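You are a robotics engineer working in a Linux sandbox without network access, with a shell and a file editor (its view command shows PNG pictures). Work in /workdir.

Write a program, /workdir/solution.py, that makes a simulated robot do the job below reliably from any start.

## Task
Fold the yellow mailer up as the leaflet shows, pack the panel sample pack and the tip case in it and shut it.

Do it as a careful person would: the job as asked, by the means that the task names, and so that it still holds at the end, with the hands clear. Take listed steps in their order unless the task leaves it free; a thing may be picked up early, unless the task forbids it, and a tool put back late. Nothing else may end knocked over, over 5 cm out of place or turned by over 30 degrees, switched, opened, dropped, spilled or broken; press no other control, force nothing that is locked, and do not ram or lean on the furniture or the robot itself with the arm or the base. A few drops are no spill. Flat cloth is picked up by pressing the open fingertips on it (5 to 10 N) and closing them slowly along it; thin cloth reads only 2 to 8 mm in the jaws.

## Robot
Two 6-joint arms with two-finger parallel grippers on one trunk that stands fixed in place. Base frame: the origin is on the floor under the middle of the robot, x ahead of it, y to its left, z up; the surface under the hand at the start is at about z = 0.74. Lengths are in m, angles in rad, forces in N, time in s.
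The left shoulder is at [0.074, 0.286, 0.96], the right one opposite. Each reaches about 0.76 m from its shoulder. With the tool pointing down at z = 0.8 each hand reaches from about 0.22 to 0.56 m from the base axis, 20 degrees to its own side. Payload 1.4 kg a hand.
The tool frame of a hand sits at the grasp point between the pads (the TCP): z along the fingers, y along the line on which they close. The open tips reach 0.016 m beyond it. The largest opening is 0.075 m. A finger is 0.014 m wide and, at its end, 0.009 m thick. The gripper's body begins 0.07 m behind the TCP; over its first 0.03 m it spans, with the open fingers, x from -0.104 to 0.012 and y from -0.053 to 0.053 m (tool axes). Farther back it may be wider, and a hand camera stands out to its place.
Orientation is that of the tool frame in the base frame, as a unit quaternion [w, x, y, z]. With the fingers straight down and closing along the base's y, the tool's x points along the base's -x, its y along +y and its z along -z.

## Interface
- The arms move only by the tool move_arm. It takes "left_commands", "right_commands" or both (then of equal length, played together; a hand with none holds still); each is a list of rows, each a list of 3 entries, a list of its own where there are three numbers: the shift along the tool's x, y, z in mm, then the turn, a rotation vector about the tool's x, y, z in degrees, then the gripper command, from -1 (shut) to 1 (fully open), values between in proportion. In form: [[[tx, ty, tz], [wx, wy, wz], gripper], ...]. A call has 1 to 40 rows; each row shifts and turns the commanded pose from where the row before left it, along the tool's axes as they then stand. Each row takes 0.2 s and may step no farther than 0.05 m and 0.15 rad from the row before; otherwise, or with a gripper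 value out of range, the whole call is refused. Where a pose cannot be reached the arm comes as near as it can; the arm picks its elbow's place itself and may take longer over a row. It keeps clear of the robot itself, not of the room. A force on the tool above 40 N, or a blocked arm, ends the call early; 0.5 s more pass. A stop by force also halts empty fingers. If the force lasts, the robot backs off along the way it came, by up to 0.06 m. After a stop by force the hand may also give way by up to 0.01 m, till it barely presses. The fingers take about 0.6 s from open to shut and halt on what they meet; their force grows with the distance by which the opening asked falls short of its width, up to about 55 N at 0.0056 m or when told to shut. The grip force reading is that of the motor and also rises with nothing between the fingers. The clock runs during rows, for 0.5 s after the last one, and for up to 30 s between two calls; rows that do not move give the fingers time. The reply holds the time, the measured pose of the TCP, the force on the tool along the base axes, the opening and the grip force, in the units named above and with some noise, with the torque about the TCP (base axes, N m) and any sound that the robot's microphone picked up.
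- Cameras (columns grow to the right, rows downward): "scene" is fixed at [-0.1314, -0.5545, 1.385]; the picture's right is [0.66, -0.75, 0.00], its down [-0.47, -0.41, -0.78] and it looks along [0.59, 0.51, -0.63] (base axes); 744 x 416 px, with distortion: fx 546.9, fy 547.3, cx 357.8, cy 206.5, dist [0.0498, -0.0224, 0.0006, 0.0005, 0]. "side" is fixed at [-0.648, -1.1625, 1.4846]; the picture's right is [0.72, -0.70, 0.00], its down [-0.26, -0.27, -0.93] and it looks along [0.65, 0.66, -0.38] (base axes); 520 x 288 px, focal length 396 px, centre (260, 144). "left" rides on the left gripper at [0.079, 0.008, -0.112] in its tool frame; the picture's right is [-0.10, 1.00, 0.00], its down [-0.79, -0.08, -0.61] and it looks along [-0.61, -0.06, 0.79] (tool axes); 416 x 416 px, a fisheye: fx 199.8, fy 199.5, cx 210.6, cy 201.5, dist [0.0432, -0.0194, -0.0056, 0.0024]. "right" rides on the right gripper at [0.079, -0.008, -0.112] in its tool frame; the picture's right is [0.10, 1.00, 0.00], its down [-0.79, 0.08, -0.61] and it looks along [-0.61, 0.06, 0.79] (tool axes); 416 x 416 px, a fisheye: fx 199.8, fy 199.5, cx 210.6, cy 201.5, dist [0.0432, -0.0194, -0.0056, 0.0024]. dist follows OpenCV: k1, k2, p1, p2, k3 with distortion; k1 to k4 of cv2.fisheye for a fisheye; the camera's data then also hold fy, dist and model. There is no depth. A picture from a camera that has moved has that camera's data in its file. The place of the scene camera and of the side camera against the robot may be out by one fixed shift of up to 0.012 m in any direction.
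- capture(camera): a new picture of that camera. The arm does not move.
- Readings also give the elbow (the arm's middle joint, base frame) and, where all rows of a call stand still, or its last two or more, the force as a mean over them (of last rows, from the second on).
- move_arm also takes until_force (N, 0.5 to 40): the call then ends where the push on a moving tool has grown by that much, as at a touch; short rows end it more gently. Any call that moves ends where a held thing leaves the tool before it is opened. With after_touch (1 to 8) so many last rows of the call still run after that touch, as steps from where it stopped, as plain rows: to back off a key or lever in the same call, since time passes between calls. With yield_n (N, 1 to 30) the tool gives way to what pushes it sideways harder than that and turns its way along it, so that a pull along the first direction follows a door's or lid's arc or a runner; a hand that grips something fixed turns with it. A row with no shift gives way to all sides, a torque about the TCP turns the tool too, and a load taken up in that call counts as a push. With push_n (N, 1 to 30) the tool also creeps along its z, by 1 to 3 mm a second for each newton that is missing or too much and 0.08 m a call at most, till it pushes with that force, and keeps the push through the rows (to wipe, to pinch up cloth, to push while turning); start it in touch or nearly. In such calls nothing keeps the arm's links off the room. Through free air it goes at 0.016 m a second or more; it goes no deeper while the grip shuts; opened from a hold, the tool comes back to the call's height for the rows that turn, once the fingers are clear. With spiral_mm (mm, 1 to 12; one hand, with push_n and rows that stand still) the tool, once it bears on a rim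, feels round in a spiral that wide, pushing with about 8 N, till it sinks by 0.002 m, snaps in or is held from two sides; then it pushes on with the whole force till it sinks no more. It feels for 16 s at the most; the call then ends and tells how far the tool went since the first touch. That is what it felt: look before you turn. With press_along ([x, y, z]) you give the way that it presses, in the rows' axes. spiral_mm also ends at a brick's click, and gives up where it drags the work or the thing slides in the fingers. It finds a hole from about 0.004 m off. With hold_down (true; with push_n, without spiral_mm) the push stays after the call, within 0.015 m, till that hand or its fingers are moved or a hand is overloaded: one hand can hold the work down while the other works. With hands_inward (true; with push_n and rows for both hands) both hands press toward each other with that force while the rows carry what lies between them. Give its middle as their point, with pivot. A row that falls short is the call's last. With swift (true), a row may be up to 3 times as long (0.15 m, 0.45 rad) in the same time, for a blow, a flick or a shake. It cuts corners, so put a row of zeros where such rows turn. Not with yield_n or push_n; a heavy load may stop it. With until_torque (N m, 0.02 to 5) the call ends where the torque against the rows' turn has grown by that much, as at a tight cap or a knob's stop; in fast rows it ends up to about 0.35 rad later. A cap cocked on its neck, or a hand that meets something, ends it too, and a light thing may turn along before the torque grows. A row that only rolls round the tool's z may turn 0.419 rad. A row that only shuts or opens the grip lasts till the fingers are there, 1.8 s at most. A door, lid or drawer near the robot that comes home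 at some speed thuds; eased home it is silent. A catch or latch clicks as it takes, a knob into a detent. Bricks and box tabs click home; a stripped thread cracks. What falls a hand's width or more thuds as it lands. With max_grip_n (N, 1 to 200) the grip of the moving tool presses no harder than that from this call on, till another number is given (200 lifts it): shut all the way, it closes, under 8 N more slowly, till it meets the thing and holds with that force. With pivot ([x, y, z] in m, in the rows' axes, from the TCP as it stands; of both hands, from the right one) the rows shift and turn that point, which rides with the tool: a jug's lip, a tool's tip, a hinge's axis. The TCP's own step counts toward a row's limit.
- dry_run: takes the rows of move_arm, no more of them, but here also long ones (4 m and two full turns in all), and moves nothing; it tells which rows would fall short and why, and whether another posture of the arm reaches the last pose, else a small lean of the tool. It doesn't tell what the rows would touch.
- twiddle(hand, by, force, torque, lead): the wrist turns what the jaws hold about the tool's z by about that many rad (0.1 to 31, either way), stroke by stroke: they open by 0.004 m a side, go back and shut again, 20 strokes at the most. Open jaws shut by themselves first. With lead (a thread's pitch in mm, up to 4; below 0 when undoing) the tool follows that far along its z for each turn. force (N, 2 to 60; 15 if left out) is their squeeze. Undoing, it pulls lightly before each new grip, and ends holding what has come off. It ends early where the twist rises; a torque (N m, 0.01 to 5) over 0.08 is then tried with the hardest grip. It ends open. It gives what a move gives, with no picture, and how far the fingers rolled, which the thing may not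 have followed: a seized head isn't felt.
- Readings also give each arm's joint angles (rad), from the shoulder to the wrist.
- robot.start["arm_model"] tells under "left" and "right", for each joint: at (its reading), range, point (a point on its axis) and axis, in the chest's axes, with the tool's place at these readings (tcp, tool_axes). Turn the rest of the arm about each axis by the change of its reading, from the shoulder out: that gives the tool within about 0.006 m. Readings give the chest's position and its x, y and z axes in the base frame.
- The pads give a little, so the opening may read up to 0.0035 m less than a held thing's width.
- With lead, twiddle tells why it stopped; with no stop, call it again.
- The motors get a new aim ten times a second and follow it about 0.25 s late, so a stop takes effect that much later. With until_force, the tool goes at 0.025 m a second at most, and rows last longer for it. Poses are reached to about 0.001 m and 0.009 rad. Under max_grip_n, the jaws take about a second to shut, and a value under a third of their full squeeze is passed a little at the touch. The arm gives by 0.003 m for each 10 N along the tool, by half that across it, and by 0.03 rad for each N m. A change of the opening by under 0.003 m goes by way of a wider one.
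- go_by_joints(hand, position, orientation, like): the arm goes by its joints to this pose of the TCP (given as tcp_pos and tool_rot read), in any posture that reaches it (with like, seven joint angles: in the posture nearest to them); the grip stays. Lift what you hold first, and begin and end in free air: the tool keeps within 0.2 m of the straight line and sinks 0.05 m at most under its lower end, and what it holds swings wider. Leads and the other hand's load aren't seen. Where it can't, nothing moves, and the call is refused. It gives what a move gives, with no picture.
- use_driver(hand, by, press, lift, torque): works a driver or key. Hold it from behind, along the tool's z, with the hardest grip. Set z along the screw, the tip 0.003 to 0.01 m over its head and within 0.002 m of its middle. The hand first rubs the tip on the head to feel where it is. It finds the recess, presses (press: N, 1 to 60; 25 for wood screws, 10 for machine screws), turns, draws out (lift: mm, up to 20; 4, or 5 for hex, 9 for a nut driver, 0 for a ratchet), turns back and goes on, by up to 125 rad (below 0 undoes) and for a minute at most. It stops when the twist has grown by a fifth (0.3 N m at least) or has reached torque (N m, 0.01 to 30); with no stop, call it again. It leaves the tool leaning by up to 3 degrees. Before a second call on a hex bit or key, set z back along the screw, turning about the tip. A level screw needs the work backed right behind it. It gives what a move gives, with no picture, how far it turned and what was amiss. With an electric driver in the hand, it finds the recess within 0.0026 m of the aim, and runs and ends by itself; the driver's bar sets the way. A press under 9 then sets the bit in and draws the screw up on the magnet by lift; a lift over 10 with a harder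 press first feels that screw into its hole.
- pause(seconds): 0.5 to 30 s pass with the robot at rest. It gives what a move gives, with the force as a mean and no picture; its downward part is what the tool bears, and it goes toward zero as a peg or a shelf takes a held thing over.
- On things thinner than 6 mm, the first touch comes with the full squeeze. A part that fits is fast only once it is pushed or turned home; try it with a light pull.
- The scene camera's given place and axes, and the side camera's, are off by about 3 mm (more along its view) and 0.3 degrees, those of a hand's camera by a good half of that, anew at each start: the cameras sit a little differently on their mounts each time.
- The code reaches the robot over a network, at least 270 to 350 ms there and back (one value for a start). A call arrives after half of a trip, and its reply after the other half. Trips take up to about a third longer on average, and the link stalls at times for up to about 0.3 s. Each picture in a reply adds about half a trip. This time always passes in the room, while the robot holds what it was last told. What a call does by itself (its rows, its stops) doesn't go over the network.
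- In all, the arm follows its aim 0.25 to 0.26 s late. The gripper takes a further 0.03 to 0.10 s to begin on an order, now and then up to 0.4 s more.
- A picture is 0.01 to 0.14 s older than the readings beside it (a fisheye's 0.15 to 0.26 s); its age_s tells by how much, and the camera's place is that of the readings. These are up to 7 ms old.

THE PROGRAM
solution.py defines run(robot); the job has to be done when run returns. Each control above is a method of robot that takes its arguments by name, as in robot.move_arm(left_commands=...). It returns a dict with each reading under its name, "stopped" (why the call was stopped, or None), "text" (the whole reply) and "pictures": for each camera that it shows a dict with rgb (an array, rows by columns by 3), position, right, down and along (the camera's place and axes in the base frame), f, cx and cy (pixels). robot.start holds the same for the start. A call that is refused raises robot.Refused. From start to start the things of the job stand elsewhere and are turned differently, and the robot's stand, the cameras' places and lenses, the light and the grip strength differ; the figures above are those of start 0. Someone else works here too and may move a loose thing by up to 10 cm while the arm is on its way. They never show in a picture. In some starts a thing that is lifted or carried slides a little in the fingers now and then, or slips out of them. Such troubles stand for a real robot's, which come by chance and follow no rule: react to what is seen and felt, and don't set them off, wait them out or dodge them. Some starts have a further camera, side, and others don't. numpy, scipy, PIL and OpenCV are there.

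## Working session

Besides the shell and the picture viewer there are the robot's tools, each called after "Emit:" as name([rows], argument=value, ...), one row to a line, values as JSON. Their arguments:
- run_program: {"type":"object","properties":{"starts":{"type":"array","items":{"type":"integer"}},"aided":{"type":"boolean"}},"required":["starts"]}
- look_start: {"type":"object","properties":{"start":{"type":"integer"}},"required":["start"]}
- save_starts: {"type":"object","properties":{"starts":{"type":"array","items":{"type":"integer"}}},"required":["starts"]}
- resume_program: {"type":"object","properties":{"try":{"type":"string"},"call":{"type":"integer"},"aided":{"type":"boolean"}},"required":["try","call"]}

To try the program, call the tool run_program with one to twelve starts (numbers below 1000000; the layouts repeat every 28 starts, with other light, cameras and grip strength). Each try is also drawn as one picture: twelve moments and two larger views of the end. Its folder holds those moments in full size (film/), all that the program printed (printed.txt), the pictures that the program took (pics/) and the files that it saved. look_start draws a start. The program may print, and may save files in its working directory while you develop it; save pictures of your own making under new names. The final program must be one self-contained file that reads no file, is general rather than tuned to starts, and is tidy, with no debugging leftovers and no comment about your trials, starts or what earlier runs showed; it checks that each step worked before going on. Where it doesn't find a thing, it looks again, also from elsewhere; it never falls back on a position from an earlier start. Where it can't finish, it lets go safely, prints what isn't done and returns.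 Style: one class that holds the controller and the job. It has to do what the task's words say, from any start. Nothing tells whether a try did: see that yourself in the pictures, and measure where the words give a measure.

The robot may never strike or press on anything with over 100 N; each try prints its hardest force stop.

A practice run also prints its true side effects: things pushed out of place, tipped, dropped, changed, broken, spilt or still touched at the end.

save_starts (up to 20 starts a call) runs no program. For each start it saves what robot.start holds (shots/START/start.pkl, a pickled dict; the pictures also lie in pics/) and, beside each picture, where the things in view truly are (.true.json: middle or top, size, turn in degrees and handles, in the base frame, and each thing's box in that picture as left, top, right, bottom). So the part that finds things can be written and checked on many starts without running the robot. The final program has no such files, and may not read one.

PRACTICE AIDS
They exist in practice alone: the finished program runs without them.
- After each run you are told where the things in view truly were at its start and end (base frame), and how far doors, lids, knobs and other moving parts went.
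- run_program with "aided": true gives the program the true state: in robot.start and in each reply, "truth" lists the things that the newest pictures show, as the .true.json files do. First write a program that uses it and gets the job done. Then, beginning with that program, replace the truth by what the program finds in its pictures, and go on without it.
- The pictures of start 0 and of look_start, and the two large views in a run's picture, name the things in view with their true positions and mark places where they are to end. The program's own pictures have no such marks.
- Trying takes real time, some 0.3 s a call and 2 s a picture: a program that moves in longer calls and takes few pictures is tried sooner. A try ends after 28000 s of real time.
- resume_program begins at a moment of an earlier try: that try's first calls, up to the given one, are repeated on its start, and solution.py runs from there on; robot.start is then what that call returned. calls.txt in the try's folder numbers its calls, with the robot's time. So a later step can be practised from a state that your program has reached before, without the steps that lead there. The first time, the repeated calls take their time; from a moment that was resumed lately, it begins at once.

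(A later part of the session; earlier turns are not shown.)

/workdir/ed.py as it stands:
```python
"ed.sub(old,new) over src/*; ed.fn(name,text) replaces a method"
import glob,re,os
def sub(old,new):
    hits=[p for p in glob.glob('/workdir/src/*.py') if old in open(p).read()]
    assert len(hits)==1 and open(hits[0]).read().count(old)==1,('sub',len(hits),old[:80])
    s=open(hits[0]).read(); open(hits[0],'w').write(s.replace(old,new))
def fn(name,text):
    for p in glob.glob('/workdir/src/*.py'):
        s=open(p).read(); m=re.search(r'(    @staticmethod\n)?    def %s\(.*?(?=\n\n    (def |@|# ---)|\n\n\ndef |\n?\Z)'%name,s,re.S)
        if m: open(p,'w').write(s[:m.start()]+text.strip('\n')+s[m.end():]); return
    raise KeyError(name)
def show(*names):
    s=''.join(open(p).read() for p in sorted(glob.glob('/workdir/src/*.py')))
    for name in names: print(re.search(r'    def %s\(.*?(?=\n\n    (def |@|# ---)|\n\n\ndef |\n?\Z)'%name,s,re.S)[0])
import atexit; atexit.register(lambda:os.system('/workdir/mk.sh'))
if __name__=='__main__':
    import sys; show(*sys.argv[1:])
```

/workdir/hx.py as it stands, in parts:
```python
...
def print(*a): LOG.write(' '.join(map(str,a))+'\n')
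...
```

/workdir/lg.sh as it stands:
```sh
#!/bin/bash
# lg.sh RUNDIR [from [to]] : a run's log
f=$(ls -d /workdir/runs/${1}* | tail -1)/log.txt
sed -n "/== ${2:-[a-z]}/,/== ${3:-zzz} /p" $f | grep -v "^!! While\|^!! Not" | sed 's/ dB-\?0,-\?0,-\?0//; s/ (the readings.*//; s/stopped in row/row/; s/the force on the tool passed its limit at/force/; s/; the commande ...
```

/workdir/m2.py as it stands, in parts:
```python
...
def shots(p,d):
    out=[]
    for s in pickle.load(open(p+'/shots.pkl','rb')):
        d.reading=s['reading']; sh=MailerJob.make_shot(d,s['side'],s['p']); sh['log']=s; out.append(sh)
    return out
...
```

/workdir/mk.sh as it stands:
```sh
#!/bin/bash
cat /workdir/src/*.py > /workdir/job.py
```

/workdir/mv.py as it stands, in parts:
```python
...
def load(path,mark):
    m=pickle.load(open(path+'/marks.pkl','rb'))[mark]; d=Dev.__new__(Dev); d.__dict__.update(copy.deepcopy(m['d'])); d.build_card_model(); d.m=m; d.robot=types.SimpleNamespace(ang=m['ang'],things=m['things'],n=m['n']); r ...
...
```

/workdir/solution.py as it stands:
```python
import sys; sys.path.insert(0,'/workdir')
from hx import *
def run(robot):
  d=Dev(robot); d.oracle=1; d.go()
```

View /workdir/v/m.png

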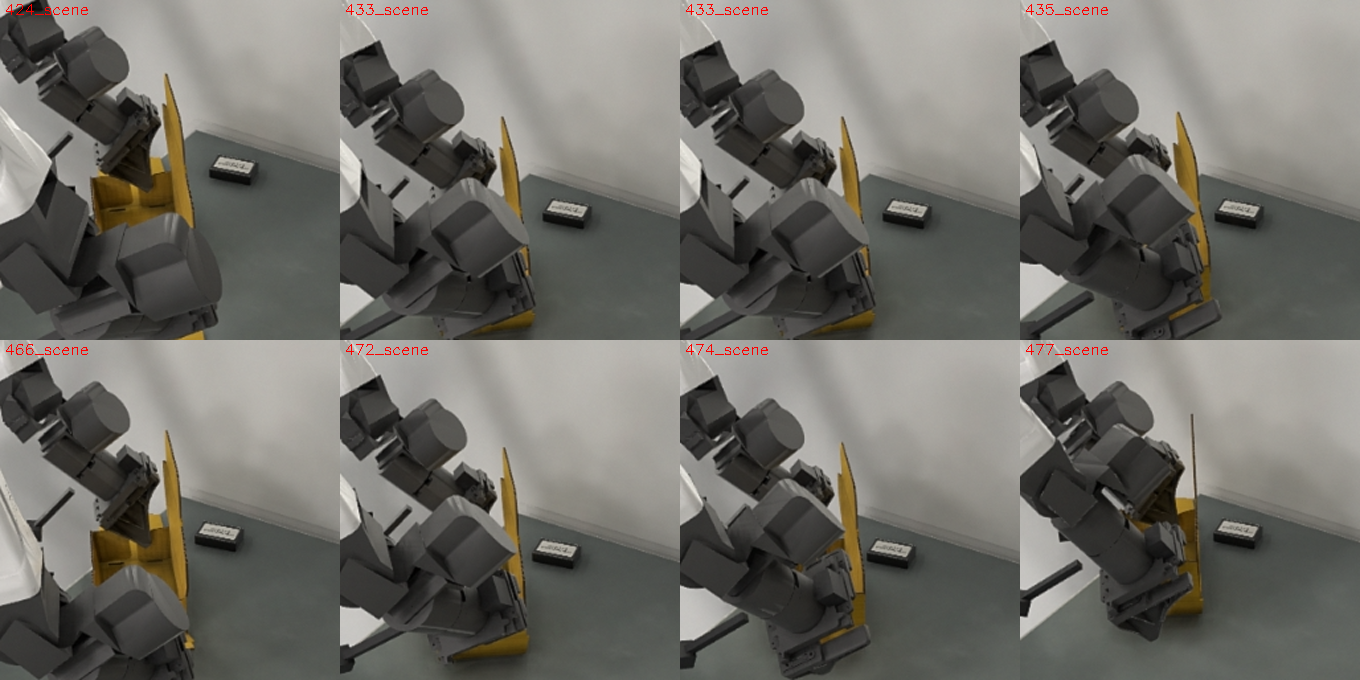

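```bash
cd /workdir; python3 - <<'E'
import pickle,glob
for r in ['057','058','079_start24','081_start24','081_start19','081_start0']:
    d=glob.glob(f'runs/{r}*')[0]
    try: S=pickle.load(open(d+'/shots.pkl','rb'))
    except Exception as e: print(r,e); continue
    print(r)
    for s in S:
        a=s['ang']
        if a.get('front ear+',0)>60 and a.get('back ear+',0)>60 and a.get('back ear-',0)>60: print('  ',s['n'],s.get('by',[''])[-3:], {k:round(a[k],1) for k in ('front','back','lid','wing+','wing-','outer+','back ear+','front ear+') if k in a})
E
grep -n "B=\|lid=" runs/05[678]*/printed.txt | cut -c1-220 | head -20
```

```text
057
   289 [''] {'front': 84.0, 'back': 89.1, 'lid': -0.6, 'wing+': 0.6, 'wing-': 0.6, 'outer+': 9.3, 'back ear+': 86.9, 'front ear+': 89.9}
   290 [''] {'front': 84.0, 'back': 89.1, 'lid': -0.6, 'wing+': 0.6, 'wing-': 0.6, 'outer+': 9.3, 'back ear+': 86.9, 'front ear+': 89.9}
058
   342 [''] {'front': 84.6, 'back': 89.9, 'lid': -0.6, 'wing+': 0.6, 'wing-': 0.5, 'outer+': 89.7, 'back ear+': 89.5, 'front ear+': 89.5}
   363 [''] {'front': 84.2, 'back': 89.9, 'lid': -0.6, 'wing+': 0.5, 'wing-': 0.5, 'outer+': 89.6, 'back ear+': 89.5, 'front ear+': 89.4}
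   364 [''] {'front': 84.2, 'back': 89.9, 'lid': -0.6, 'wing+': 0.5, 'wing-': 0.5, 'outer+': 89.6, 'back ear+': 89.5, 'front ear+': 89.4}
   367 [''] {'front': 84.2, 'back': 89.9, 'lid': -0.6, 'wing+': 0.5, 'wing-': 0.5, 'outer+': 89.6, 'back ear+': 89.5, 'front ear+': 89.4}
079_start24
   436 ['push_ear', 'watch', 'look'] {'front': 82.7, 'back': 72.2, 'lid': -0.1, 'wing+': 0.4, 'wing-': 0.8, 'outer+': 1.0, 'back ear+': 87.2, 'front ear+': 93.1}
   441 ['let_go', 'watch', 'look'] {'front': 82.6, 'back': 72.5, 'lid': -0.1, 'wing+': 0.4, 'wing-': 0.7, 'outer+': 0.7, 'back ear+': 87.1, 'front ear+': 93.1}
   444 ['approach', 'watch', 'look'] {'front': 82.6, 'back': 72.5, 'lid': -0.1, 'wing+': 0.4, 'wing-': 0.7, 'outer+': 0.7, 'back ear+': 87.1, 'front ear+': 93.1}
   454 ['grip_back_ear', 'watch', 'look'] {'front': 82.7, 'back': 92.5, 'lid': -0.1, 'wing+': 0.4, 'wing-': 0.7, 'outer+': 0.7, 'back ear+': 87.1, 'front ear+': 93.0}
   457 ['approach', 'watch', 'look'] {'front': 82.7, 'back': 92.6, 'lid': -0.1, 'wing+': 0.4, 'wing-': 0.7, 'outer+': 0.3, 'back ear+': 87.1, 'front ear+': 93.0}
   484 ['roll_side', 'watch', 'look'] {'front': 85.0, 'back': 92.3, 'lid': -0.1, 'wing+': -3.7, 'wing-': 0.7, 'outer+': 81.8, 'back ear+': 89.2, 'front ear+': 92.8}
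   488 ['let_go', 'watch', 'look'] {'front': 85.2, 'back': 77.8, 'lid': -0.9, 'wing+': -1.1, 'wing-': 0.7, 'outer+': 47.4, 'back ear+': 87.1, 'front ear+': 92.7}
   492 ['approach', 'watch', 'look'] {'front': 85.2, 'back': 77.8, 'lid': -0.9, 'wing+': -1.1, 'wing-': 0.7, 'outer+': 47.4, 'back ear+': 87.1, 'front ear+': 92.7}
   498 ['grip_upright_front', 'watch', 'look'] {'front': 83.8, 'back': 77.0, 'lid': -0.7, 'wing+': -1.1, 'wing-': 0.7, 'outer+': 44.7, 'back ear+': 87.0, 'front ear+': 92.7}
   501 ['placed', 'watch', 'look'] {'front': 82.2, 'back': 76.8, 'lid': -0.7, 'wing+': -1.1, 'wing-': 0.7, 'outer+': 44.7, 'back ear+': 87.0, 'front ear+': 92.7}
   506 ['let_go', 'watch', 'look'] {'front': 82.2, 'back': 76.5, 'lid': -0.6, 'wing+': -1.1, 'wing-': 0.7, 'outer+': 44.6, 'back ear+': 87.0, 'front ear+': 92.7}
   509 ['approach', 'watch', 'look'] {'front': 82.2, 'back': 76.5, 'lid': -0.6, 'wing+': -1.1, 'wing-': 0.7, 'outer+': 44.6, 'back ear+': 87.0, 'front ear+': 92.7}
   521 ['grip_back_ear', 'watch', 'look'] {'front': 82.2, 'back': 92.6, 'lid': -0.6, 'wing+': -1.1, 'wing-': 0.7, 'outer+': 44.6, 'back ear+': 88.0, 'front ear+': 92.7}
   524 ['approach', 'watch', 'look'] {'front': 82.2, 'back': 92.6, 'lid': -0.6, 'wing+': -1.1, 'wing-': 0.6, 'outer+': 44.5, 'back ear+': 88.0, 'front ear+': 92.7}
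   529 ['let_go', 'watch', 'look'] {'front': 82.2, 'back': 92.5, 'lid': -0.6, 'wing+': -1.1, 'wing-': 0.6, 'outer+': 44.5, 'back ear+': 88.0, 'front ear+': 92.7}
   534 ['let_go', 'watch', 'look'] {'front': 82.3, 'back': 80.8, 'lid': -0.2, 'wing+': -1.1, 'wing-': 0.6, 'outer+': 44.5, 'back ear+': 87.2, 'front ear+': 92.7}
   538 ['approach', 'watch', 'look'] {'front': 82.3, 'back': 80.8, 'lid': -0.2, 'wing+': -1.1, 'wing-': 0.6, 'outer+': 44.5, 'back ear+': 87.2, 'front ear+': 92.7}
   548 ['grip_back_ear', 'watch', 'look'] {'front': 82.3, 'back': 92.6, 'lid': -0.2, 'wing+': -1.1, 'wing-': 0.6, 'outer+': 44.5, 'back ear+': 87.9, 'front ear+': 92.6}
   551 ['approach', 'watch', 'look'] {'front': 82.3, 'back': 92.6, 'lid': -0.2, 'wing+': -1.1, 'wing-': 0.6, 'outer+': 42.9, 'back ear+': 87.9, 'front ear+': 92.6}
   578 ['roll_side', 'watch', 'look'] {'front': 84.9, 'back': 91.5, 'lid': -0.2, 'wing+': 7.2, 'wing-': 0.6, 'outer+': 89.6, 'back ear+': 89.5, 'front ear+': 89.6}
   586 ['seat_side', 'watch', 'look'] {'front': 84.9, 'back': 91.5, 'lid': -0.2, 'wing+': 7.2, 'wing-': 0.6, 'outer+': 88.5, 'back ear+': 89.4, 'front ear+': 89.6}
   589 ['let_go', 'watch', 'look'] {'front': 84.9, 'back': 91.5, 'lid': -10.8, 'wing+': 7.2, 'wing-': 0.6, 'outer+': 88.5, 'back ear+': 89.4, 'front ear+': 89.6}
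   594 ['let_go', 'watch', 'look'] {'front': 84.9, 'back': 79.4, 'lid': -10.7, 'wing+': 7.2, 'wing-': 0.6, 'outer+': 88.5, 'back ear+': 87.2, 'front ear+': 87.0}
081_start24
   377 ['push_ear', 'watch', 'look'] {'front': 83.8, 'back': 75.9, 'lid': 0.1, 'wing+': 0.4, 'wing-': 0.9, 'outer+': 0.3, 'back ear+': 88.8, 'front ear+': 93.7}
   382 ['let_go', 'watch', 'look'] {'front': 83.8, 'back': 75.8, 'lid': 0.1, 'wing+': 0.4, 'wing-': 0.9, 'outer+': 0.3, 'back ear+': 88.8, 'front ear+': 93.7}
   385 ['approach', 'watch', 'look'] {'front': 83.8, 'back': 75.8, 'lid': 0.1, 'wing+': 0.4, 'wing-': 0.9, 'outer+': 0.3, 'back ear+': 88.8, 'front ear+': 93.7}
   395 ['grip_back_ear', 'watch', 'look'] {'front': 83.8, 'back': 92.3, 'lid': 0.1, 'wing+': 0.4, 'wing-': 0.8, 'outer+': 0.3, 'back ear+': 88.7, 'front ear+': 93.7}
   398 ['approach', 'watch', 'look'] {'front': 83.8, 'back': 92.5, 'lid': 0.1, 'wing+': 0.4, 'wing-': 0.8, 'outer+': 0.1, 'back ear+': 88.7, 'front ear+': 93.7}
   414 ['let_go', 'watch', 'look'] {'front': 83.9, 'back': 92.5, 'lid': -0.7, 'wing+': 1.3, 'wing-': 0.8, 'outer+': 65.7, 'back ear+': 88.7, 'front ear+': 93.5}
   419 ['let_go', 'watch', 'look'] {'front': 83.9, 'back': 81.7, 'lid': -0.7, 'wing+': 1.3, 'wing-': 0.8, 'outer+': 65.7, 'back ear+': 88.7, 'front ear+': 93.5}
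   423 ['approach', 'watch', 'look'] {'front': 83.9, 'back': 81.7, 'lid': -0.7, 'wing+': 1.3, 'wing-': 0.8, 'outer+': 32.0, 'back ear+': 88.7, 'front ear+': 93.5}
   434 ['grip_back_ear', 'watch', 'look'] {'front': 83.9, 'back': 92.6, 'lid': -0.7, 'wing+': 1.3, 'wing-': 0.8, 'outer+': 32.0, 'back ear+': 88.7, 'front ear+': 93.5}
   437 ['approach', 'watch', 'look'] {'front': 83.9, 'back': 92.6, 'lid': -0.7, 'wing+': 1.3, 'wing-': 0.8, 'outer+': 32.0, 'back ear+': 88.7, 'front ear+': 93.5}
   464 ['roll_side', 'watch', 'look'] {'front': 86.5, 'back': 92.2, 'lid': -0.7, 'wing+': -1.3, 'wing-': 0.8, 'outer+': 36.2, 'back ear+': 88.8, 'front ear+': 93.3}
   468 ['let_go', 'watch', 'look'] {'front': 87.2, 'back': 78.9, 'lid': -1.1, 'wing+': -1.3, 'wing-': 0.7, 'outer+': 35.3, 'back ear+': 88.6, 'front ear+': 93.2}
   472 ['approach', 'watch', 'look'] {'front': 87.2, 'back': 78.9, 'lid': -1.1, 'wing+': -1.3, 'wing-': 0.7, 'outer+': 35.3, 'back ear+': 88.6, 'front ear+': 93.2}
   478 ['grip_upright_front', 'watch', 'look'] {'front': 84.2, 'back': 78.2, 'lid': -0.9, 'wing+': -1.3, 'wing-': 0.7, 'outer+': 35.2, 'back ear+': 88.6, 'front ear+': 93.2}
   481 ['placed', 'watch', 'look'] {'front': 83.6, 'back': 76.9, 'lid': -0.9, 'wing+': -1.3, 'wing-': 0.7, 'outer+': 35.2, 'back ear+': 88.6, 'front ear+': 93.2}
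   486 ['let_go', 'watch', 'look'] {'front': 83.6, 'back': 76.8, 'lid': -0.8, 'wing+': -1.3, 'wing-': 0.7, 'outer+': 35.2, 'back ear+': 88.6, 'front ear+': 93.2}
   489 ['approach', 'watch', 'look'] {'front': 83.6, 'back': 76.8, 'lid': -0.8, 'wing+': -1.3, 'wing-': 0.7, 'outer+': 35.2, 'back ear+': 88.6, 'front ear+': 93.2}
   499 ['grip_back_ear', 'watch', 'look'] {'front': 83.6, 'back': 92.6, 'lid': -0.8, 'wing+': -1.3, 'wing-': 0.7, 'outer+': 35.2, 'back ear+': 88.5, 'front ear+': 93.2}
   502 ['approach', 'watch', 'look'] {'front': 83.6, 'back': 92.6, 'lid': -0.8, 'wing+': -1.2, 'wing-': 0.7, 'outer+': 35.2, 'back ear+': 88.5, 'front ear+': 93.2}
   517 ['let_go', 'watch', 'look'] {'front': 88.3, 'back': 91.8, 'lid': -0.8, 'wing+': -1.2, 'wing-': 0.7, 'outer+': 80.0, 'back ear+': 89.1, 'front ear+': 93.7}
   522 ['let_go', 'watch', 'look'] {'front': 88.2, 'back': 81.7, 'lid': -0.7, 'wing+': -1.2, 'wing-': 0.7, 'outer+': 80.0, 'back ear+': 88.8, 'front ear+': 93.7}
081_start19
   333 ['push_ear', 'watch', 'look'] {'front': 84.0, 'back': 76.4, 'lid': -0.2, 'wing+': 0.5, 'wing-': 0.8, 'outer+': 0.3, 'back ear+': 88.3, 'front ear+': 94.2}
   338 ['let_go', 'watch', 'look'] {'front': 84.1, 'back': 76.4, 'lid': -0.2, 'wing+': 0.5, 'wing-': 0.8, 'outer+': 0.3, 'back ear+': 88.3, 'front ear+': 94.2}
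   341 ['approach', 'watch', 'look'] {'front': 84.1, 'back': 76.4, 'lid': -0.2, 'wing+': 0.5, 'wing-': 0.8, 'outer+': 0.3, 'back ear+': 88.3, 'front ear+': 94.2}
   353 ['grip_back_ear', 'watch', 'look'] {'front': 84.1, 'back': 92.4, 'lid': -0.2, 'wing+': 0.5, 'wing-': 0.8, 'outer+': 0.3, 'back ear+': 88.2, 'front ear+': 94.1}
   356 ['approach', 'watch', 'look'] {'front': 84.1, 'back': 92.4, 'lid': -0.2, 'wing+': 0.5, 'wing-': 0.8, 'outer+': 0.2, 'back ear+': 88.2, 'front ear+': 94.1}
   366 ['let_go', 'watch', 'look'] {'front': 84.0, 'back': 92.5, 'lid': -0.2, 'wing+': 0.5, 'wing-': 0.7, 'outer+': -1.0, 'back ear+': 88.2, 'front ear+': 94.1}
   371 ['let_go', 'watch', 'look'] {'front': 84.0, 'back': 80.6, 'lid': -0.2, 'wing+': 0.5, 'wing-': 0.7, 'outer+': -1.0, 'back ear+': 88.2, 'front ear+': 94.1}
   375 ['approach', 'watch', 'look'] {'front': 84.0, 'back': 80.6, 'lid': -0.2, 'wing+': 0.5, 'wing-': 0.7, 'outer+': -1.0, 'back ear+': 88.2, 'front ear+': 94.1}
   389 ['let_go', 'watch', 'look'] {'front': 84.0, 'back': 80.6, 'lid': -0.2, 'wing+': 0.5, 'wing-': 0.7, 'outer+': -1.0, 'back ear+': 88.1, 'front ear+': 94.1}
   393 ['approach', 'watch', 'look'] {'front': 84.0, 'back': 80.6, 'lid': -0.2, 'wing+': 0.5, 'wing-': 0.7, 'outer+': -1.0, 'back ear+': 88.1, 'front ear+': 94.1}
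   403 ['grip_back_ear', 'watch', 'look'] {'front': 84.0, 'back': 92.6, 'lid': -0.2, 'wing+': 0.5, 'wing-': 0.7, 'outer+': -1.0, 'back ear+': 88.1, 'front ear+': 94.0}
   406 ['approach', 'watch', 'look'] {'front': 84.0, 'back': 92.6, 'lid': -0.2, 'wing+': 0.5, 'wing-': 0.7, 'outer+': -0.0, 'back ear+': 88.1, 'front ear+': 94.0}
   414 ['let_go', 'watch', 'look'] {'front': 84.0, 'back': 80.7, 'lid': -0.2, 'wing+': 0.5, 'wing-': 0.7, 'outer+': -2.4, 'back ear+': 88.1, 'front ear+': 94.0}
081_start0
   389 ['push_ear', 'watch', 'look'] {'front': 83.6, 'back': 72.5, 'lid': -0.2, 'wing+': 0.2, 'wing-': 0.9, 'outer+': 0.3, 'back ear+': 86.2, 'front ear+': 92.1}
   394 ['let_go', 'watch', 'look'] {'front': 83.6, 'back': 72.5, 'lid': -0.2, 'wing+': 0.2, 'wing-': 0.8, 'outer+': 0.3, 'back ear+': 86.2, 'front ear+': 92.1}
   397 ['approach', 'watch', 'look'] {'front': 83.6, 'back': 72.5, 'lid': -0.2, 'wing+': 0.2, 'wing-': 0.8, 'outer+': 0.3, 'back ear+': 86.2, 'front ear+': 92.1}
   406 ['grip_back_ear', 'watch', 'look'] {'front': 83.6, 'back': 92.6, 'lid': -0.2, 'wing+': 0.2, 'wing-': 0.8, 'outer+': 0.3, 'back ear+': 86.1, 'front ear+': 92.0}
   409 ['approach', 'watch', 'look'] {'front': 83.6, 'back': 92.6, 'lid': -0.2, 'wing+': 0.2, 'wing-': 0.8, 'outer+': 0.2, 'back ear+': 86.1, 'front ear+': 92.0}
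   414 ['let_go', 'watch', 'look'] {'front': 83.6, 'back': 92.5, 'lid': -0.2, 'wing+': 0.2, 'wing-': 0.8, 'outer+': 0.2, 'back ear+': 86.1, 'front ear+': 92.0}
   419 ['let_go', 'watch', 'look'] {'front': 83.6, 'back': 80.7, 'lid': 0.4, 'wing+': 0.2, 'wing-': 0.8, 'outer+': 0.2, 'back ear+': 86.1, 'front ear+': 92.0}
   423 ['approach', 'watch', 'look'] {'front': 83.6, 'back': 80.7, 'lid': 0.4, 'wing+': 0.2, 'wing-': 0.8, 'outer+': 0.2, 'back ear+': 86.1, 'front ear+': 92.0}
   433 ['grip_back_ear', 'watch', 'look'] {'front': 83.6, 'back': 92.6, 'lid': 0.4, 'wing+': 0.2, 'wing-': 0.8, 'outer+': 0.2, 'back ear+': 86.1, 'front ear+': 91.9}
   436 ['approach', 'watch', 'look'] {'front': 83.6, 'back': 92.6, 'lid': 0.4, 'wing+': 0.2, 'wing-': 0.8, 'outer+': 0.5, 'back ear+': 86.1, 'front ear+': 91.9}
   441 ['let_go', 'watch', 'look'] {'front': 83.6, 'back': 92.5, 'lid': 0.3, 'wing+': 0.2, 'wing-': 0.8, 'outer+': -2.4, 'back ear+': 86.1, 'front ear+': 91.9}
   446 ['let_go', 'watch', 'look'] {'front': 83.6, 'back': 80.7, 'lid': 0.3, 'wing+': 0.2, 'wing-': 0.8, 'outer+': -2.4, 'back ear+': 86.1, 'front ear+': 91.9}
   450 ['approach', 'watch', 'look'] {'front': 83.6, 'back': 80.7, 'lid': 0.3, 'wing+': 0.2, 'wing-': 0.8, 'outer+': -2.4, 'back ear+': 86.1, 'front ear+': 91.9}
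   460 ['grip_back_ear', 'watch', 'look'] {'front': 83.6, 'back': 92.6, 'lid': 0.3, 'wing+': 0.2, 'wing-': 0.8, 'outer+': -2.4, 'back ear+': 86.1, 'front ear+': 91.9}
   463 ['approach', 'watch', 'look'] {'front': 83.6, 'back': 92.6, 'lid': 0.3, 'wing+': 0.2, 'wing-': 0.8, 'outer+': -2.1, 'back ear+': 86.1, 'front ear+': 91.9}
   468 ['let_go', 'watch', 'look'] {'front': 83.6, 'back': 92.5, 'lid': 0.3, 'wing+': 0.2, 'wing-': 0.8, 'outer+': -2.5, 'back ear+': 86.1, 'front ear+': 91.9}
   473 ['let_go', 'watch', 'look'] {'front': 83.6, 'back': 80.8, 'lid': 0.4, 'wing+': 0.2, 'wing-': 0.8, 'outer+': -2.5, 'back ear+': 86.1, 'front ear+': 91.8}
```

```bash
cd /workdir; ./lg.sh 081_start0 fm rrw | cut -c1-200
```

```text
== fm call 0 t 0
gauge [ 4.3  0.2 -2.8  0.4] box [ 327.7 -103.2  742.8  137.6] {'tip case': array([ 591.2, -131.7]), 'sample pack': array([486
 end #47 
== ct call 47 t 108
stage sample pack -80 -> 24 [ 335. -450.] #47 
== ct2 call 54 t 147
stage sample pack -135 -> 25 [ 335. -450.] #54 
picked w43.1 g26 #61 38,-174,7 ln4,14 F0,0,-1 
down w43.1 g27 #67 -240,250,8 ln14,6 F2,0,1 
stage tip case -110 -> 15 [ 245. -450.] #70 
picked w27.0 g26 #78 -214,-154,6 ln4,12 F6,6,13 
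down w25.9 g26 #87 -172,311,9 ln-12,-7 F0,-1,4 
 end #90 
== rfw call 90 t 234
down w59.8 g0 #99 -34,-114,-1 ln-1,-2 F-2,0,24 
shut w58.3 g8 #101 -34,-114,-1 ln-1,-2 F-4,-1,26 
roll w57.6 g14 #103 -33,-112,14 ln-1,12 F-4,2,28 F=15
roll w56.7 g10 #105 -33,-107,28 ln-1,26 F-4,8,27 F=30
  STOP#106 row 4 (right hand): the held thing left the tool
roll w23.8 g0 #108 -33,-103,36 ln0,41 F2,7,8 dB0,-9,0 F=9
 end #112 
== rfw2 call 112 t 262
down w62.2 g0 #121 -35,-118,0 ln-1,-2 F0,6,15 
shut w56.4 g6 #123 -34,-117,-1 ln-1,-2 F-1,2,17 
roll w55.9 g8 #125 -34,-112,12 ln-1,11 F-4,3,27 F=22
roll w55.1 g8 #127 -34,-108,28 ln0,26 F-5,7,26 F=37
roll w51.4 g9 #129 -34,-100,42 ln-1,41 F-3,11,21 F=52
 end #133 F=24
== rfw3 call 133 t 293
down w57.8 g0 #143 -34,-112,0 ln-1,-2 F-2,3,17 
shut w51.2 g4 #145 -33,-111,0 ln-1,-2 F-4,-1,19 F=27
roll w50.4 g9 #147 -32,-105,11 ln-1,11 F-4,2,28 F=41
roll w48.8 g9 #149 -33,-101,25 ln-1,26 F-4,8,26 F=57
roll w46.1 g9 #151 -33,-94,38 ln-1,40 F-6,12,20 F=72
 end #155 F=38
== fbw call 155 t 323
front w2.8 g16 #164 49,-52,20 ln0,-1 F1,2,1 dB2,3,0 tilt3 B=3 F=86
placed w2.8 g15 #170 51,-55,20 ln0,-2 F-1,0,3 tilt4 
placed w2.8 g15 #174 51,-55,20 ln0,-1 F0,-2,2 tilt4 
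placed w2.8 g15 #178 51,-55,19 ln0,-1 F-1,0,2 tilt4 
room book -0 [ 322. -126.  743.  279.] #178 tilt4 
pinned w0.1 g41 #188 -59,98,1 ln-40,18 F-11,-1,19 tilt4 
swing106 w3.2 g18 #190 55,68,121 ln-1,14 F-1,-7,3 dB3,59,2 tilt93 B=93 F=12
swing112 w3.2 g17 #192 55,78,120 ln-1,14 F1,-7,6 dB3,64,2 tilt98 B=98 F=7
left w3.2 g17 #196 55,79,120 ln-1,14 F-1,-2,10 dB3,65,1 tilt99 
swing130 w2.9 g17 #198 54,120,105 ln-1,11 F0,-5,5 dB2,87,1 tilt123 B=123 F=-22
swing152 w2.9 g16 #200 54,150,80 ln-1,9 F0,-1,15 dB2,104,0 tilt147 B=139 lid=8 o+=-3 F=-48
swing115 w2.7 g15 #203 55,98,116 ln-1,9 F-1,5,1 dB3,78,-1 tilt112 B=111 lid=1 o+=-1 F=-12
swing85 w2.7 g16 #206 54,64,117 ln-2,-11 F0,2,14 dB3,64,-1 tilt97 B=97 F=-19
swing55 w2.7 g15 #208 55,-13,97 ln-2,-21 F-1,1,5 dB3,24,-1 tilt54 B=70 F=15
swing30 w2.7 g15 #210 52,-40,73 ln-1,-12 F1,-1,3 dB0,8,-1 tilt35 o+=1 F=43
swing6 w2.7 g15 #212 51,-55,30 ln0,-2 F1,-4,4 dB-0,-1,-1 tilt10 F=79
placed w2.7 g15 #215 52,-53,30 ln0,-2 F1,-4,4 tilt10 
 end #219 F=38
== ffw call 219 t 537
front w2.6 g16 #230 -50,-52,17 ln0,0 F2,0,2 F=89
placed w2.6 g16 #236 -48,-58,19 ln0,-1 F0,1,2 
room front 33 [ 334. -127.  743.  288.] #236 
pinned w0.1 g34 #248 -63,21,0 ln-30,-9 F-8,-4,23 F=50
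over w0.0 g38 #255 54,-26,25 ln31,3 F4,0,10 fe+=-28 fe-=-28 F=146
 end #262 fe+=-12 fe-=-12 F=69
== ffw2 call 262 t 647
room front 33 [ 346. -126.  743.  286.] #262 
pinned w0.1 g34 #273 -62,23,1 ln-30,-9 F-9,-4,23 
over w0.0 g39 #280 55,-18,23 ln31,1 F3,-1,9 fe+=-63 fe-=-63 F=156
 end #287 fe+=-36 fe-=-36 F=94
== flbe call 287 t 699
upright front w2.4 g55 #294 38,-57,24 ln27,-6 F0,0,-1 F=84
placed w2.4 g54 #300 39,-55,24 ln27,-6 F-1,-1,1 
room ears 27 [ 361. -146.  743.  275.] #300 
back ear- w0.1 g34 #306 -111,22,25 ln-44,-26 F1,5,-2 dB2,-3,0 be-=59 B=86
back ear- w0.1 g34 #318 -56,34,26 ln-44,-25 F-4,-2,3 be-=147 B=79
 end #324 be-=86
== flfe call 324 t 770
front ear- w0.1 g34 #330 -56,-31,24 ln-43,17 F-5,-3,1 dB1,4,0 B=77 fe-=150
 end #336 fe-=88
== frbe call 336 t 795
upright front w2.5 g55 #348 -38,-56,23 ln-27,-7 F-3,-1,2 dB-1,3,1 
placed w2.5 g56 #354 -38,-57,23 ln-27,-6 F-3,-4,5 
room ears 23 [378.  32. 743. 265.] #354 
back ear+ w0.0 g39 #360 108,29,29 ln45,-28 F1,4,-2 tilt2 B=92 be+=63
back ear+ w0.0 g39 #372 54,34,24 ln45,-25 F2,-2,2 B=80 be+=152
 end #378 B=73 be+=86
== frfe call 378 t 875
front ear+ w0.0 g39 #384 55,-29,24 ln43,16 F2,-2,1 dB-2,5,1 fe+=157
 end #390 fe+=92
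== rrw call 390 t 900
```

```bash
cd /workdir; cat runs/057*/solution.py | head -60; grep -n "def grip_back_ear" -A16 old/src_1215/*.py | cut -d- -f3- | head -30; grep -n "def roll_side" -A42 old/src_1215/*.py | cut -d- -f3- | head -60; cut -c1-160 runs/057*/printed.txt | head -30
```

```text
import sys; sys.path.insert(0,'/workdir')
from hx import *
def run(robot):
  d=Dev(robot,'054','held')
  try:
    d.roll_side(1); J=d.jaws; del d.jaws; d.mark('F')
    for grip in (6,12,25):
      d.rebase(1); z=d.where(1)[2]-3
      d.move(1,J(89.5,z,0,20,1),J(89.5,z,0,10,1),step=1.5,max_grip_n=grip); d.note('10',1)
      d.play({1:[(d.command[1],0)]*8},max_grip_n=grip); d.note('shut%d'%grip,1)
      d.move(1,J(89.5,z-8,0,0,1),step=1.5,opening=0); d.note('down',1)
      d.move(1,J(89.5,z-5,0,14,1),step=1.5); d.stay(1,5); d.note('14',1)
      d.move(1,J(89.5,z,0,28,1),step=1.5); d.note('28',1)
      if d.robot.ang['top+']+d.robot.ang['inner+']>172: break
    d.unhand(1,40,80); d.note('free',1); d.mark('side')
  finally: d.save()
old/src_1215/f_fold.py:302:    def grip_back_ear(self, side):
        """Take a back ear between the pads, bring the back wall upright by it and press the box down."""
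        def astride(angle):
            ear = self.posed({"back": angle, "back ear" + END[side]: 90})[INDEX["back ear" + END[side]]]
            return self.at(apply(ear, (side * 117, 84, CARD / 2)), -90, (0, 47 - angle))

        self.travel(side, raised(astride(self.angle("back")) @ frame(place=(0, 0, -50)), 30), opening=32)
        self.watch(side, shift=1, yaw=1)
        start = self.angle("back")
        self.move(side, astride(start) @ frame(place=(0, 0, -50)), astride(start))
        self.settle(side, astride(start), 1.5)
        self.play({side: [(self.command[side], 0)] * 4}, max_grip_n=200)
        self.note("ear held", side)
        self.move(side, *[astride(angle) for angle in np.linspace(start, 91, 4)], step=6)
        self.press_down(side)
        self.note("upright", side)

old/src_1215/f_fold.py:323:    def roll_side(self, side):
        """Raise a side flap, bend it over the ears and pinch it till its tabs are in the floor's slots."""
        def jaws(x, z, lean, opening, finger=-1):
            """The end of the inner (-1) or outer (1) finger's pad at that place."""
            return self.at((side * x, -8, z + 3), -90, (side * lean, -33), -finger * side * opening / 2), opening

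        def under(angle, deep, gap=0.0):
            """The shut fingers' inner flank under the flap's edge."""
            x, z = (88.2, 0) + 122.8 * polar(angle) - deep * polar(50) + (9 + deep / 6 + gap) * polar(-40)
            return jaws(x, z, 40, 0)

        self.travel(side, raised(under(20, 30, 25)[0], 80), opening=0)
        self.watch(side)
        self.rebase(-side)
        hold, edge = self.true_pose(-side), self.box() @ frame(place=(-side * 88.2, 0, 0))
        self.move(-side, edge @ frame(turn((0, np.radians(-side * 12), 0))) @ inverse(edge) @ hold)
        self.move(side, under(20, 30, 25), under(20, 30))
        self.move(-side, hold)
        self.press_down(-side)
        self.move(side, under(30, 26), under(40, 22), under(48, 22), step=6)
        self.move(side, under(56, 34), jaws(128, 64, 38, 10), step=6)
        self.move(side, jaws(112, 74, 35, 40), jaws(92, 82, 32, 60), step=6)
        self.move(side, jaws(76, 79, 35, 58), jaws(64, 73, 35, 48), jaws(90, 50, 35, 34, 1), step=4)
        self.move(side, jaws(89, 44, 20, 42, 1), step=4)
        self.note("D", side, -side * self.width(side) / 2)
        self.move(side, jaws(89, 36, 6, 38, 1), step=4)
        self.move(side, jaws(89, 22, 0, 34, 1), jaws(89, 14, 0, 32, 1), step=3)
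        self.note("F", side, -side * self.width(side) / 2)
        self.jaws = jaws

    def seat_side(self, side):
        """Press a rolled side wall down till its tabs click into the slots."""
        over = lambda z: self.at((side * 83.5, -8, z), -90, (0, -33))
        self.rise(side, 80)
        self.move(side, (over(80), 0), over(70))
        self.settle(side, over(70))
        self.touch_down(side, 18)
        self.rise(side, 80)
        self.expect("top" + END[side], 90, 1)
        self.expect("inner" + END[side], 90, 1)

    def grip_wall(self, side, y=-8, lean=33):
        astride = lambda z: self.at((side * 85, y, z), -90, (0, -lean))
  RESCUE box [ 6. -9. -1.  2.] found0.45
  RESCUE {'B': (75, 89)}
D w42 g0 #302 tip[91 -4 49] ln[ 23 -36] F[1 2 0] dB[ 5  6 -1] tilt0 be+=90 o+=90 t+=87 i+=8
F w32 g1 #305 tip[89 -4 20] ln[  1 -34] F[ 1 -2  3] dB[ 5  6 -1] tilt0 t+=93 i+=59
== F call 305 t 622
10 w20 g5 #307 tip[81 -5 21] ln[  1 -34] F[-1  3 -1] dB[ 5  6 -2] tilt0 t+=85 i+=81
shut6 w20 g4 #309 tip[81 -4 21] ln[  1 -34] F[-2  2  0] dB[ 5  6 -2] tilt0 
down w20 g6 #311 tip[82 -4 15] ln[  2 -34] F[-3 -4 12] dB[ 5  6 -2] tilt0 
14 w20 g7 #314 tip[79 -4 16] ln[  1 -34] F[ 0 -1  4] dB[ 5  6 -2] tilt0 
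28 w28 g1 #316 tip[ 77 -11  17] ln[  0 -32] F[-1  3 -2] dB[ 5  6 -2] tilt0 i+=77
10 w18 g8 #318 tip[ 82 -12  16] ln[  0 -32] F[-1  1  1] dB[ 5  6 -2] tilt0 t+=78 i+=92
shut12 w17 g8 #320 tip[ 83 -11  17] ln[  0 -32] F[ 0 -2  1] dB[ 5  6 -2] tilt0 t+=75 i+=96
down w17 g8 #322 tip[ 84 -10  11] ln[  2 -33] F[-3 -4 12] dB[ 5  6 -2] tilt0 i+=97
14 w16 g7 #325 tip[ 82 -10  11] ln[  1 -33] F[ 1 -3  4] dB[ 5  7 -2] tilt0 t+=71 i+=102
28 w28 g1 #327 tip[ 77 -11  16] ln[ -1 -33] F[ 1  0 -3] dB[ 5  6 -2] tilt1 o+=89 t+=75 i+=86
  STOP#328 stopped in row 7 (right hand): the held thing left the tool; the commanded pose is now the measured one
10 w13 g0 #329 tip[ 86 -11  16] ln[ -1 -33] F[-1  0 -1] dB[ 5  7 -2] tilt0 o+=90 t+=69 i+=111
shut25 w9 g33 #331 tip[ 87 -11  16] ln[ -1 -33] F[-2  1  0] dB[ 5  7 -2] tilt0 
down w9 g34 #333 tip[ 88 -11  10] ln[  0 -32] F[ -7 -13  31] dB[ 6  7 -2] tilt0 t+=72 i+=108
14 w14 g0 #336 tip[83 -9 11] ln[  0 -33] F[ 1  0 -2] dB[ 6  7 -2] tilt1 t+=75 i+=104
28 w28 g0 #338 tip[76 -9 15] ln[  0 -33] F[ 1  1 -3] dB[ 6  7 -2] tilt1 
free w40 g0 #341 tip[ 75 -53  83] ln[  0 -33] F[ 0  3 -1] dB[ 6  7 -2] tilt1 
== side call 341 t 674
```

```bash
cd /workdir; ./lg.sh 081_start24 fbw ffw | cut -c1-150 | grep -v swing1[0-9][0-9] | head -40; ./lg.sh 081_start19 fbw ffw | cut -c1-150 | head -14; ./lg.sh 081_start24 ct rfw | cut -c1-150; python3 ed.py sight_item pick
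```

```text
== fbw call 150 t 312
  STOP#159 row 1 (right hand): force 46 N
== fbw2 call 164 t 357
  STOP#173 row 1 (right hand): force 45 N
  SHORT#174 right row 1 (row 1: the arm can't take that pose from this posture; short by 0.0 m and 0.052 rad)
== fbw3 call 178 t 402
front w2.7 g20 #188 50,-52,19 ln0,-1 F-1,1,6 F=89
placed w2.7 g20 #194 51,-56,18 ln0,-1 F-6,0,15 
placed w2.7 g20 #198 51,-56,18 ln1,-1 F-2,-4,18 
placed w2.7 g20 #202 50,-57,18 ln0,-2 F0,-2,10 
room book 7 [ 335. -198.  742.  -84.] #202 
pinned w0.0 g36 #212 -59,96,2 ln-40,19 F-10,-2,18 
left w2.7 g20 #226 50,125,107 ln0,9 F0,0,8 dB1,89,3 tilt125 B=125 F=-26
swing85 w2.7 g20 #236 50,71,121 ln0,-13 F0,4,14 dB2,66,3 tilt101 B=101 F=-26
swing55 w2.7 g20 #238 55,-14,106 ln-1,-21 F0,3,1 dB4,23,2 tilt54 o+=1 B=70 F=14
swing30 w2.7 g20 #240 51,-43,72 ln0,-12 F1,0,3 dB1,9,0 tilt30 F=48
swing6 w2.7 g21 #242 50,-55,29 ln0,-3 F1,-1,1 dB-1,2,0 tilt5 F=82
placed w2.7 g21 #245 51,-57,29 ln0,-3 F1,-1,1 tilt5 
 end #249 F=39
== ffw call 249 t 616
== fbw call 109 t 239
  STOP#115 row 11 (right hand): the held thing left the tool
  STOP#120 row 1 (right hand): force 45 N
== fbw2 call 125 t 297
front w2.8 g19 #134 51,-52,19 ln0,0 F-2,-1,1 dB1,1,0 tilt2 F=87
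placed w2.8 g19 #140 49,-54,20 ln0,-1 F0,-1,2 tilt2 B=2
placed w2.8 g19 #144 51,-55,19 ln0,-1 F1,-1,2 tilt2 
placed w2.8 g19 #148 51,-55,20 ln0,-1 F-1,0,3 tilt2 
room book -12 [343. -78. 741. -99.] #148 tilt2 
pinned w0.0 g42 #157 -57,98,3 ln-41,18 F-6,2,17 tilt2 
swing106 w2.9 g20 #159 52,66,123 ln0,15 F-3,-6,7 dB2,57,1 tilt91 F=15 B=91
swing112 w2.9 g20 #161 51,77,121 ln0,15 F-2,-6,10 dB2,62,1 tilt97 F=9 B=97
left w2.9 g21 #165 51,80,122 ln0,15 F-4,2,12 dB1,64,1 tilt98 
swing130 w2.5 g19 #167 50,121,106 ln0,12 F3,-3,5 dB2,86,1 tilt123 F=-21 B=122
== ct call 45 t 103
stage sample pack -8 -> 26 [590.  75.] #45 
== ct2 call 51 t 139
stage sample pack -144 -> 26 [590.  75.] #51 
picked w43.8 g29 #59 -315,-140,6 ln45,-25 F7,-5,13 
down w43.9 g28 #65 -283,-108,9 ln32,-41 F2,-2,2 
stage tip case -80 -> 21 [ 470. -480.] #68 
picked w24.8 g27 #77 -292,127,7 ln45,-17 F8,-2,4 
down w24.8 g26 #83 118,286,9 ln25,-43 F1,-3,2 
 end #86 
== rfw call 86 t 219
    def sight_item(self, side, name):
        """Correct an item's place from a new picture. Gives how far it was off."""
        before = self.items.pop(name)
        found = self.find_item(self.snap(side), name, before)
        if not found:
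            raise Mishap(f"the {name} is not where it was")
        self.items[name] = found[0] @ planar(0, 0, 0, 180 * (abs(wrap(heading(found[0]) - heading(before))) > 90))
        return self.apart(before, self.items[name])
    def pick(self, name, side, grip):
        self.park(-side)
        self.let_go(side)
        self.travel(side, raised(self.items[name] @ grip @ frame(place=(0, 0, -50)), 20), min(ITEMS[name][1] + 26, 75))
        if self.sight_item(side, name) > 30:
            raise Mishap(f"the {name} has moved")
        goal = self.items[name] @ grip
        self.move(side, raised(goal, 25), goal)
        self.settle(side, goal, 1.5)
        self.stay(side, 7, 0, max_grip_n=30)
        self.holding[side] = name, goal
        self.note("picked", side)
        if self.holds(side):
            self.move(side, raised(goal, 45))
        if not self.holds(side):
            raise Mishap(f"the {HAND[side]} hand missed the {name}")
```

```bash
cd /workdir; sed -n '151,188p' runs/081_start24/calls.txt | awk '{printf "%s:%s:%s ", $1,$2,substr($4,1,3)}'; echo; sed -n '110,134p' runs/081_start19/calls.txt | awk '{printf "%s:%s:%s ", $1,$2,substr($4,1,3)}'; echo; python3 - <<'E'
import pickle
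for r in ['081_start24','081_start19']:
    M=pickle.load(open(f'runs/{r}/marks.pkl','rb'))
    for k in ('fbw','fbw2','fbw3'):
        if k in M: print(r,k,M[k]['d']['state'][66:70].round(1),M[k]['ang']['front'])
E
```

```text
151:335.3:mov 152:335.6:cap 153:336.0:cap 154:338.6:mov 155:339.7:mov 156:342.8:mov 157:344.5:mov 158:345.7:mov 159:346.8:mov 160:350.6:mov 161:352.9:mov 162:353.1:cap 163:353.6:cap 164:356.6:mov 165:382.9:mov 166:383.2:cap 167:383.7:cap 168:386.3:mov 169:387.3:mov 170:390.5:mov 171:391.7:mov 172:392.9:mov 173:394.0:mov 174:396.6:mov 175:398.8:mov 176:399.1:cap 177:399.5:cap 178:402.5:mov 179:426.1:mov 180:426.4:cap 181:426.9:cap 182:429.4:mov 183:430.4:mov 184:434.7:mov 185:435.9:mov 186:436.9:mov 187:443.3:mov 188:443.5:cap 
110:272.6:mov 111:272.9:cap 112:273.5:cap 113:276.2:mov 114:277.4:mov 115:280.3:mov 116:282.5:mov 117:283.7:mov 118:284.9:mov 119:286.1:mov 120:287.2:mov 121:289.6:mov 122:291.9:mov 123:292.3:cap 124:292.8:cap 125:296.9:mov 126:319.9:mov 127:320.3:cap 128:320.9:cap 129:323.5:mov 130:324.6:mov 131:327.8:mov 132:329.0:mov 133:335.5:mov 134:335.9:cap 
081_start24 fbw [ 388.1 -146.5  741.7 -148.1] 32.7
081_start24 fbw2 [ 402.1 -170.5  741.7 -146.1] 33.9
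081_start24 fbw3 [ 419.1 -198.5  741.7 -143.1] 35.1
081_start19 fbw [ 418.1   -5.4  740.6 -122.5] 27.3
081_start19 fbw2 [ 428.1  -23.4  740.6 -120.5] 41.8
```

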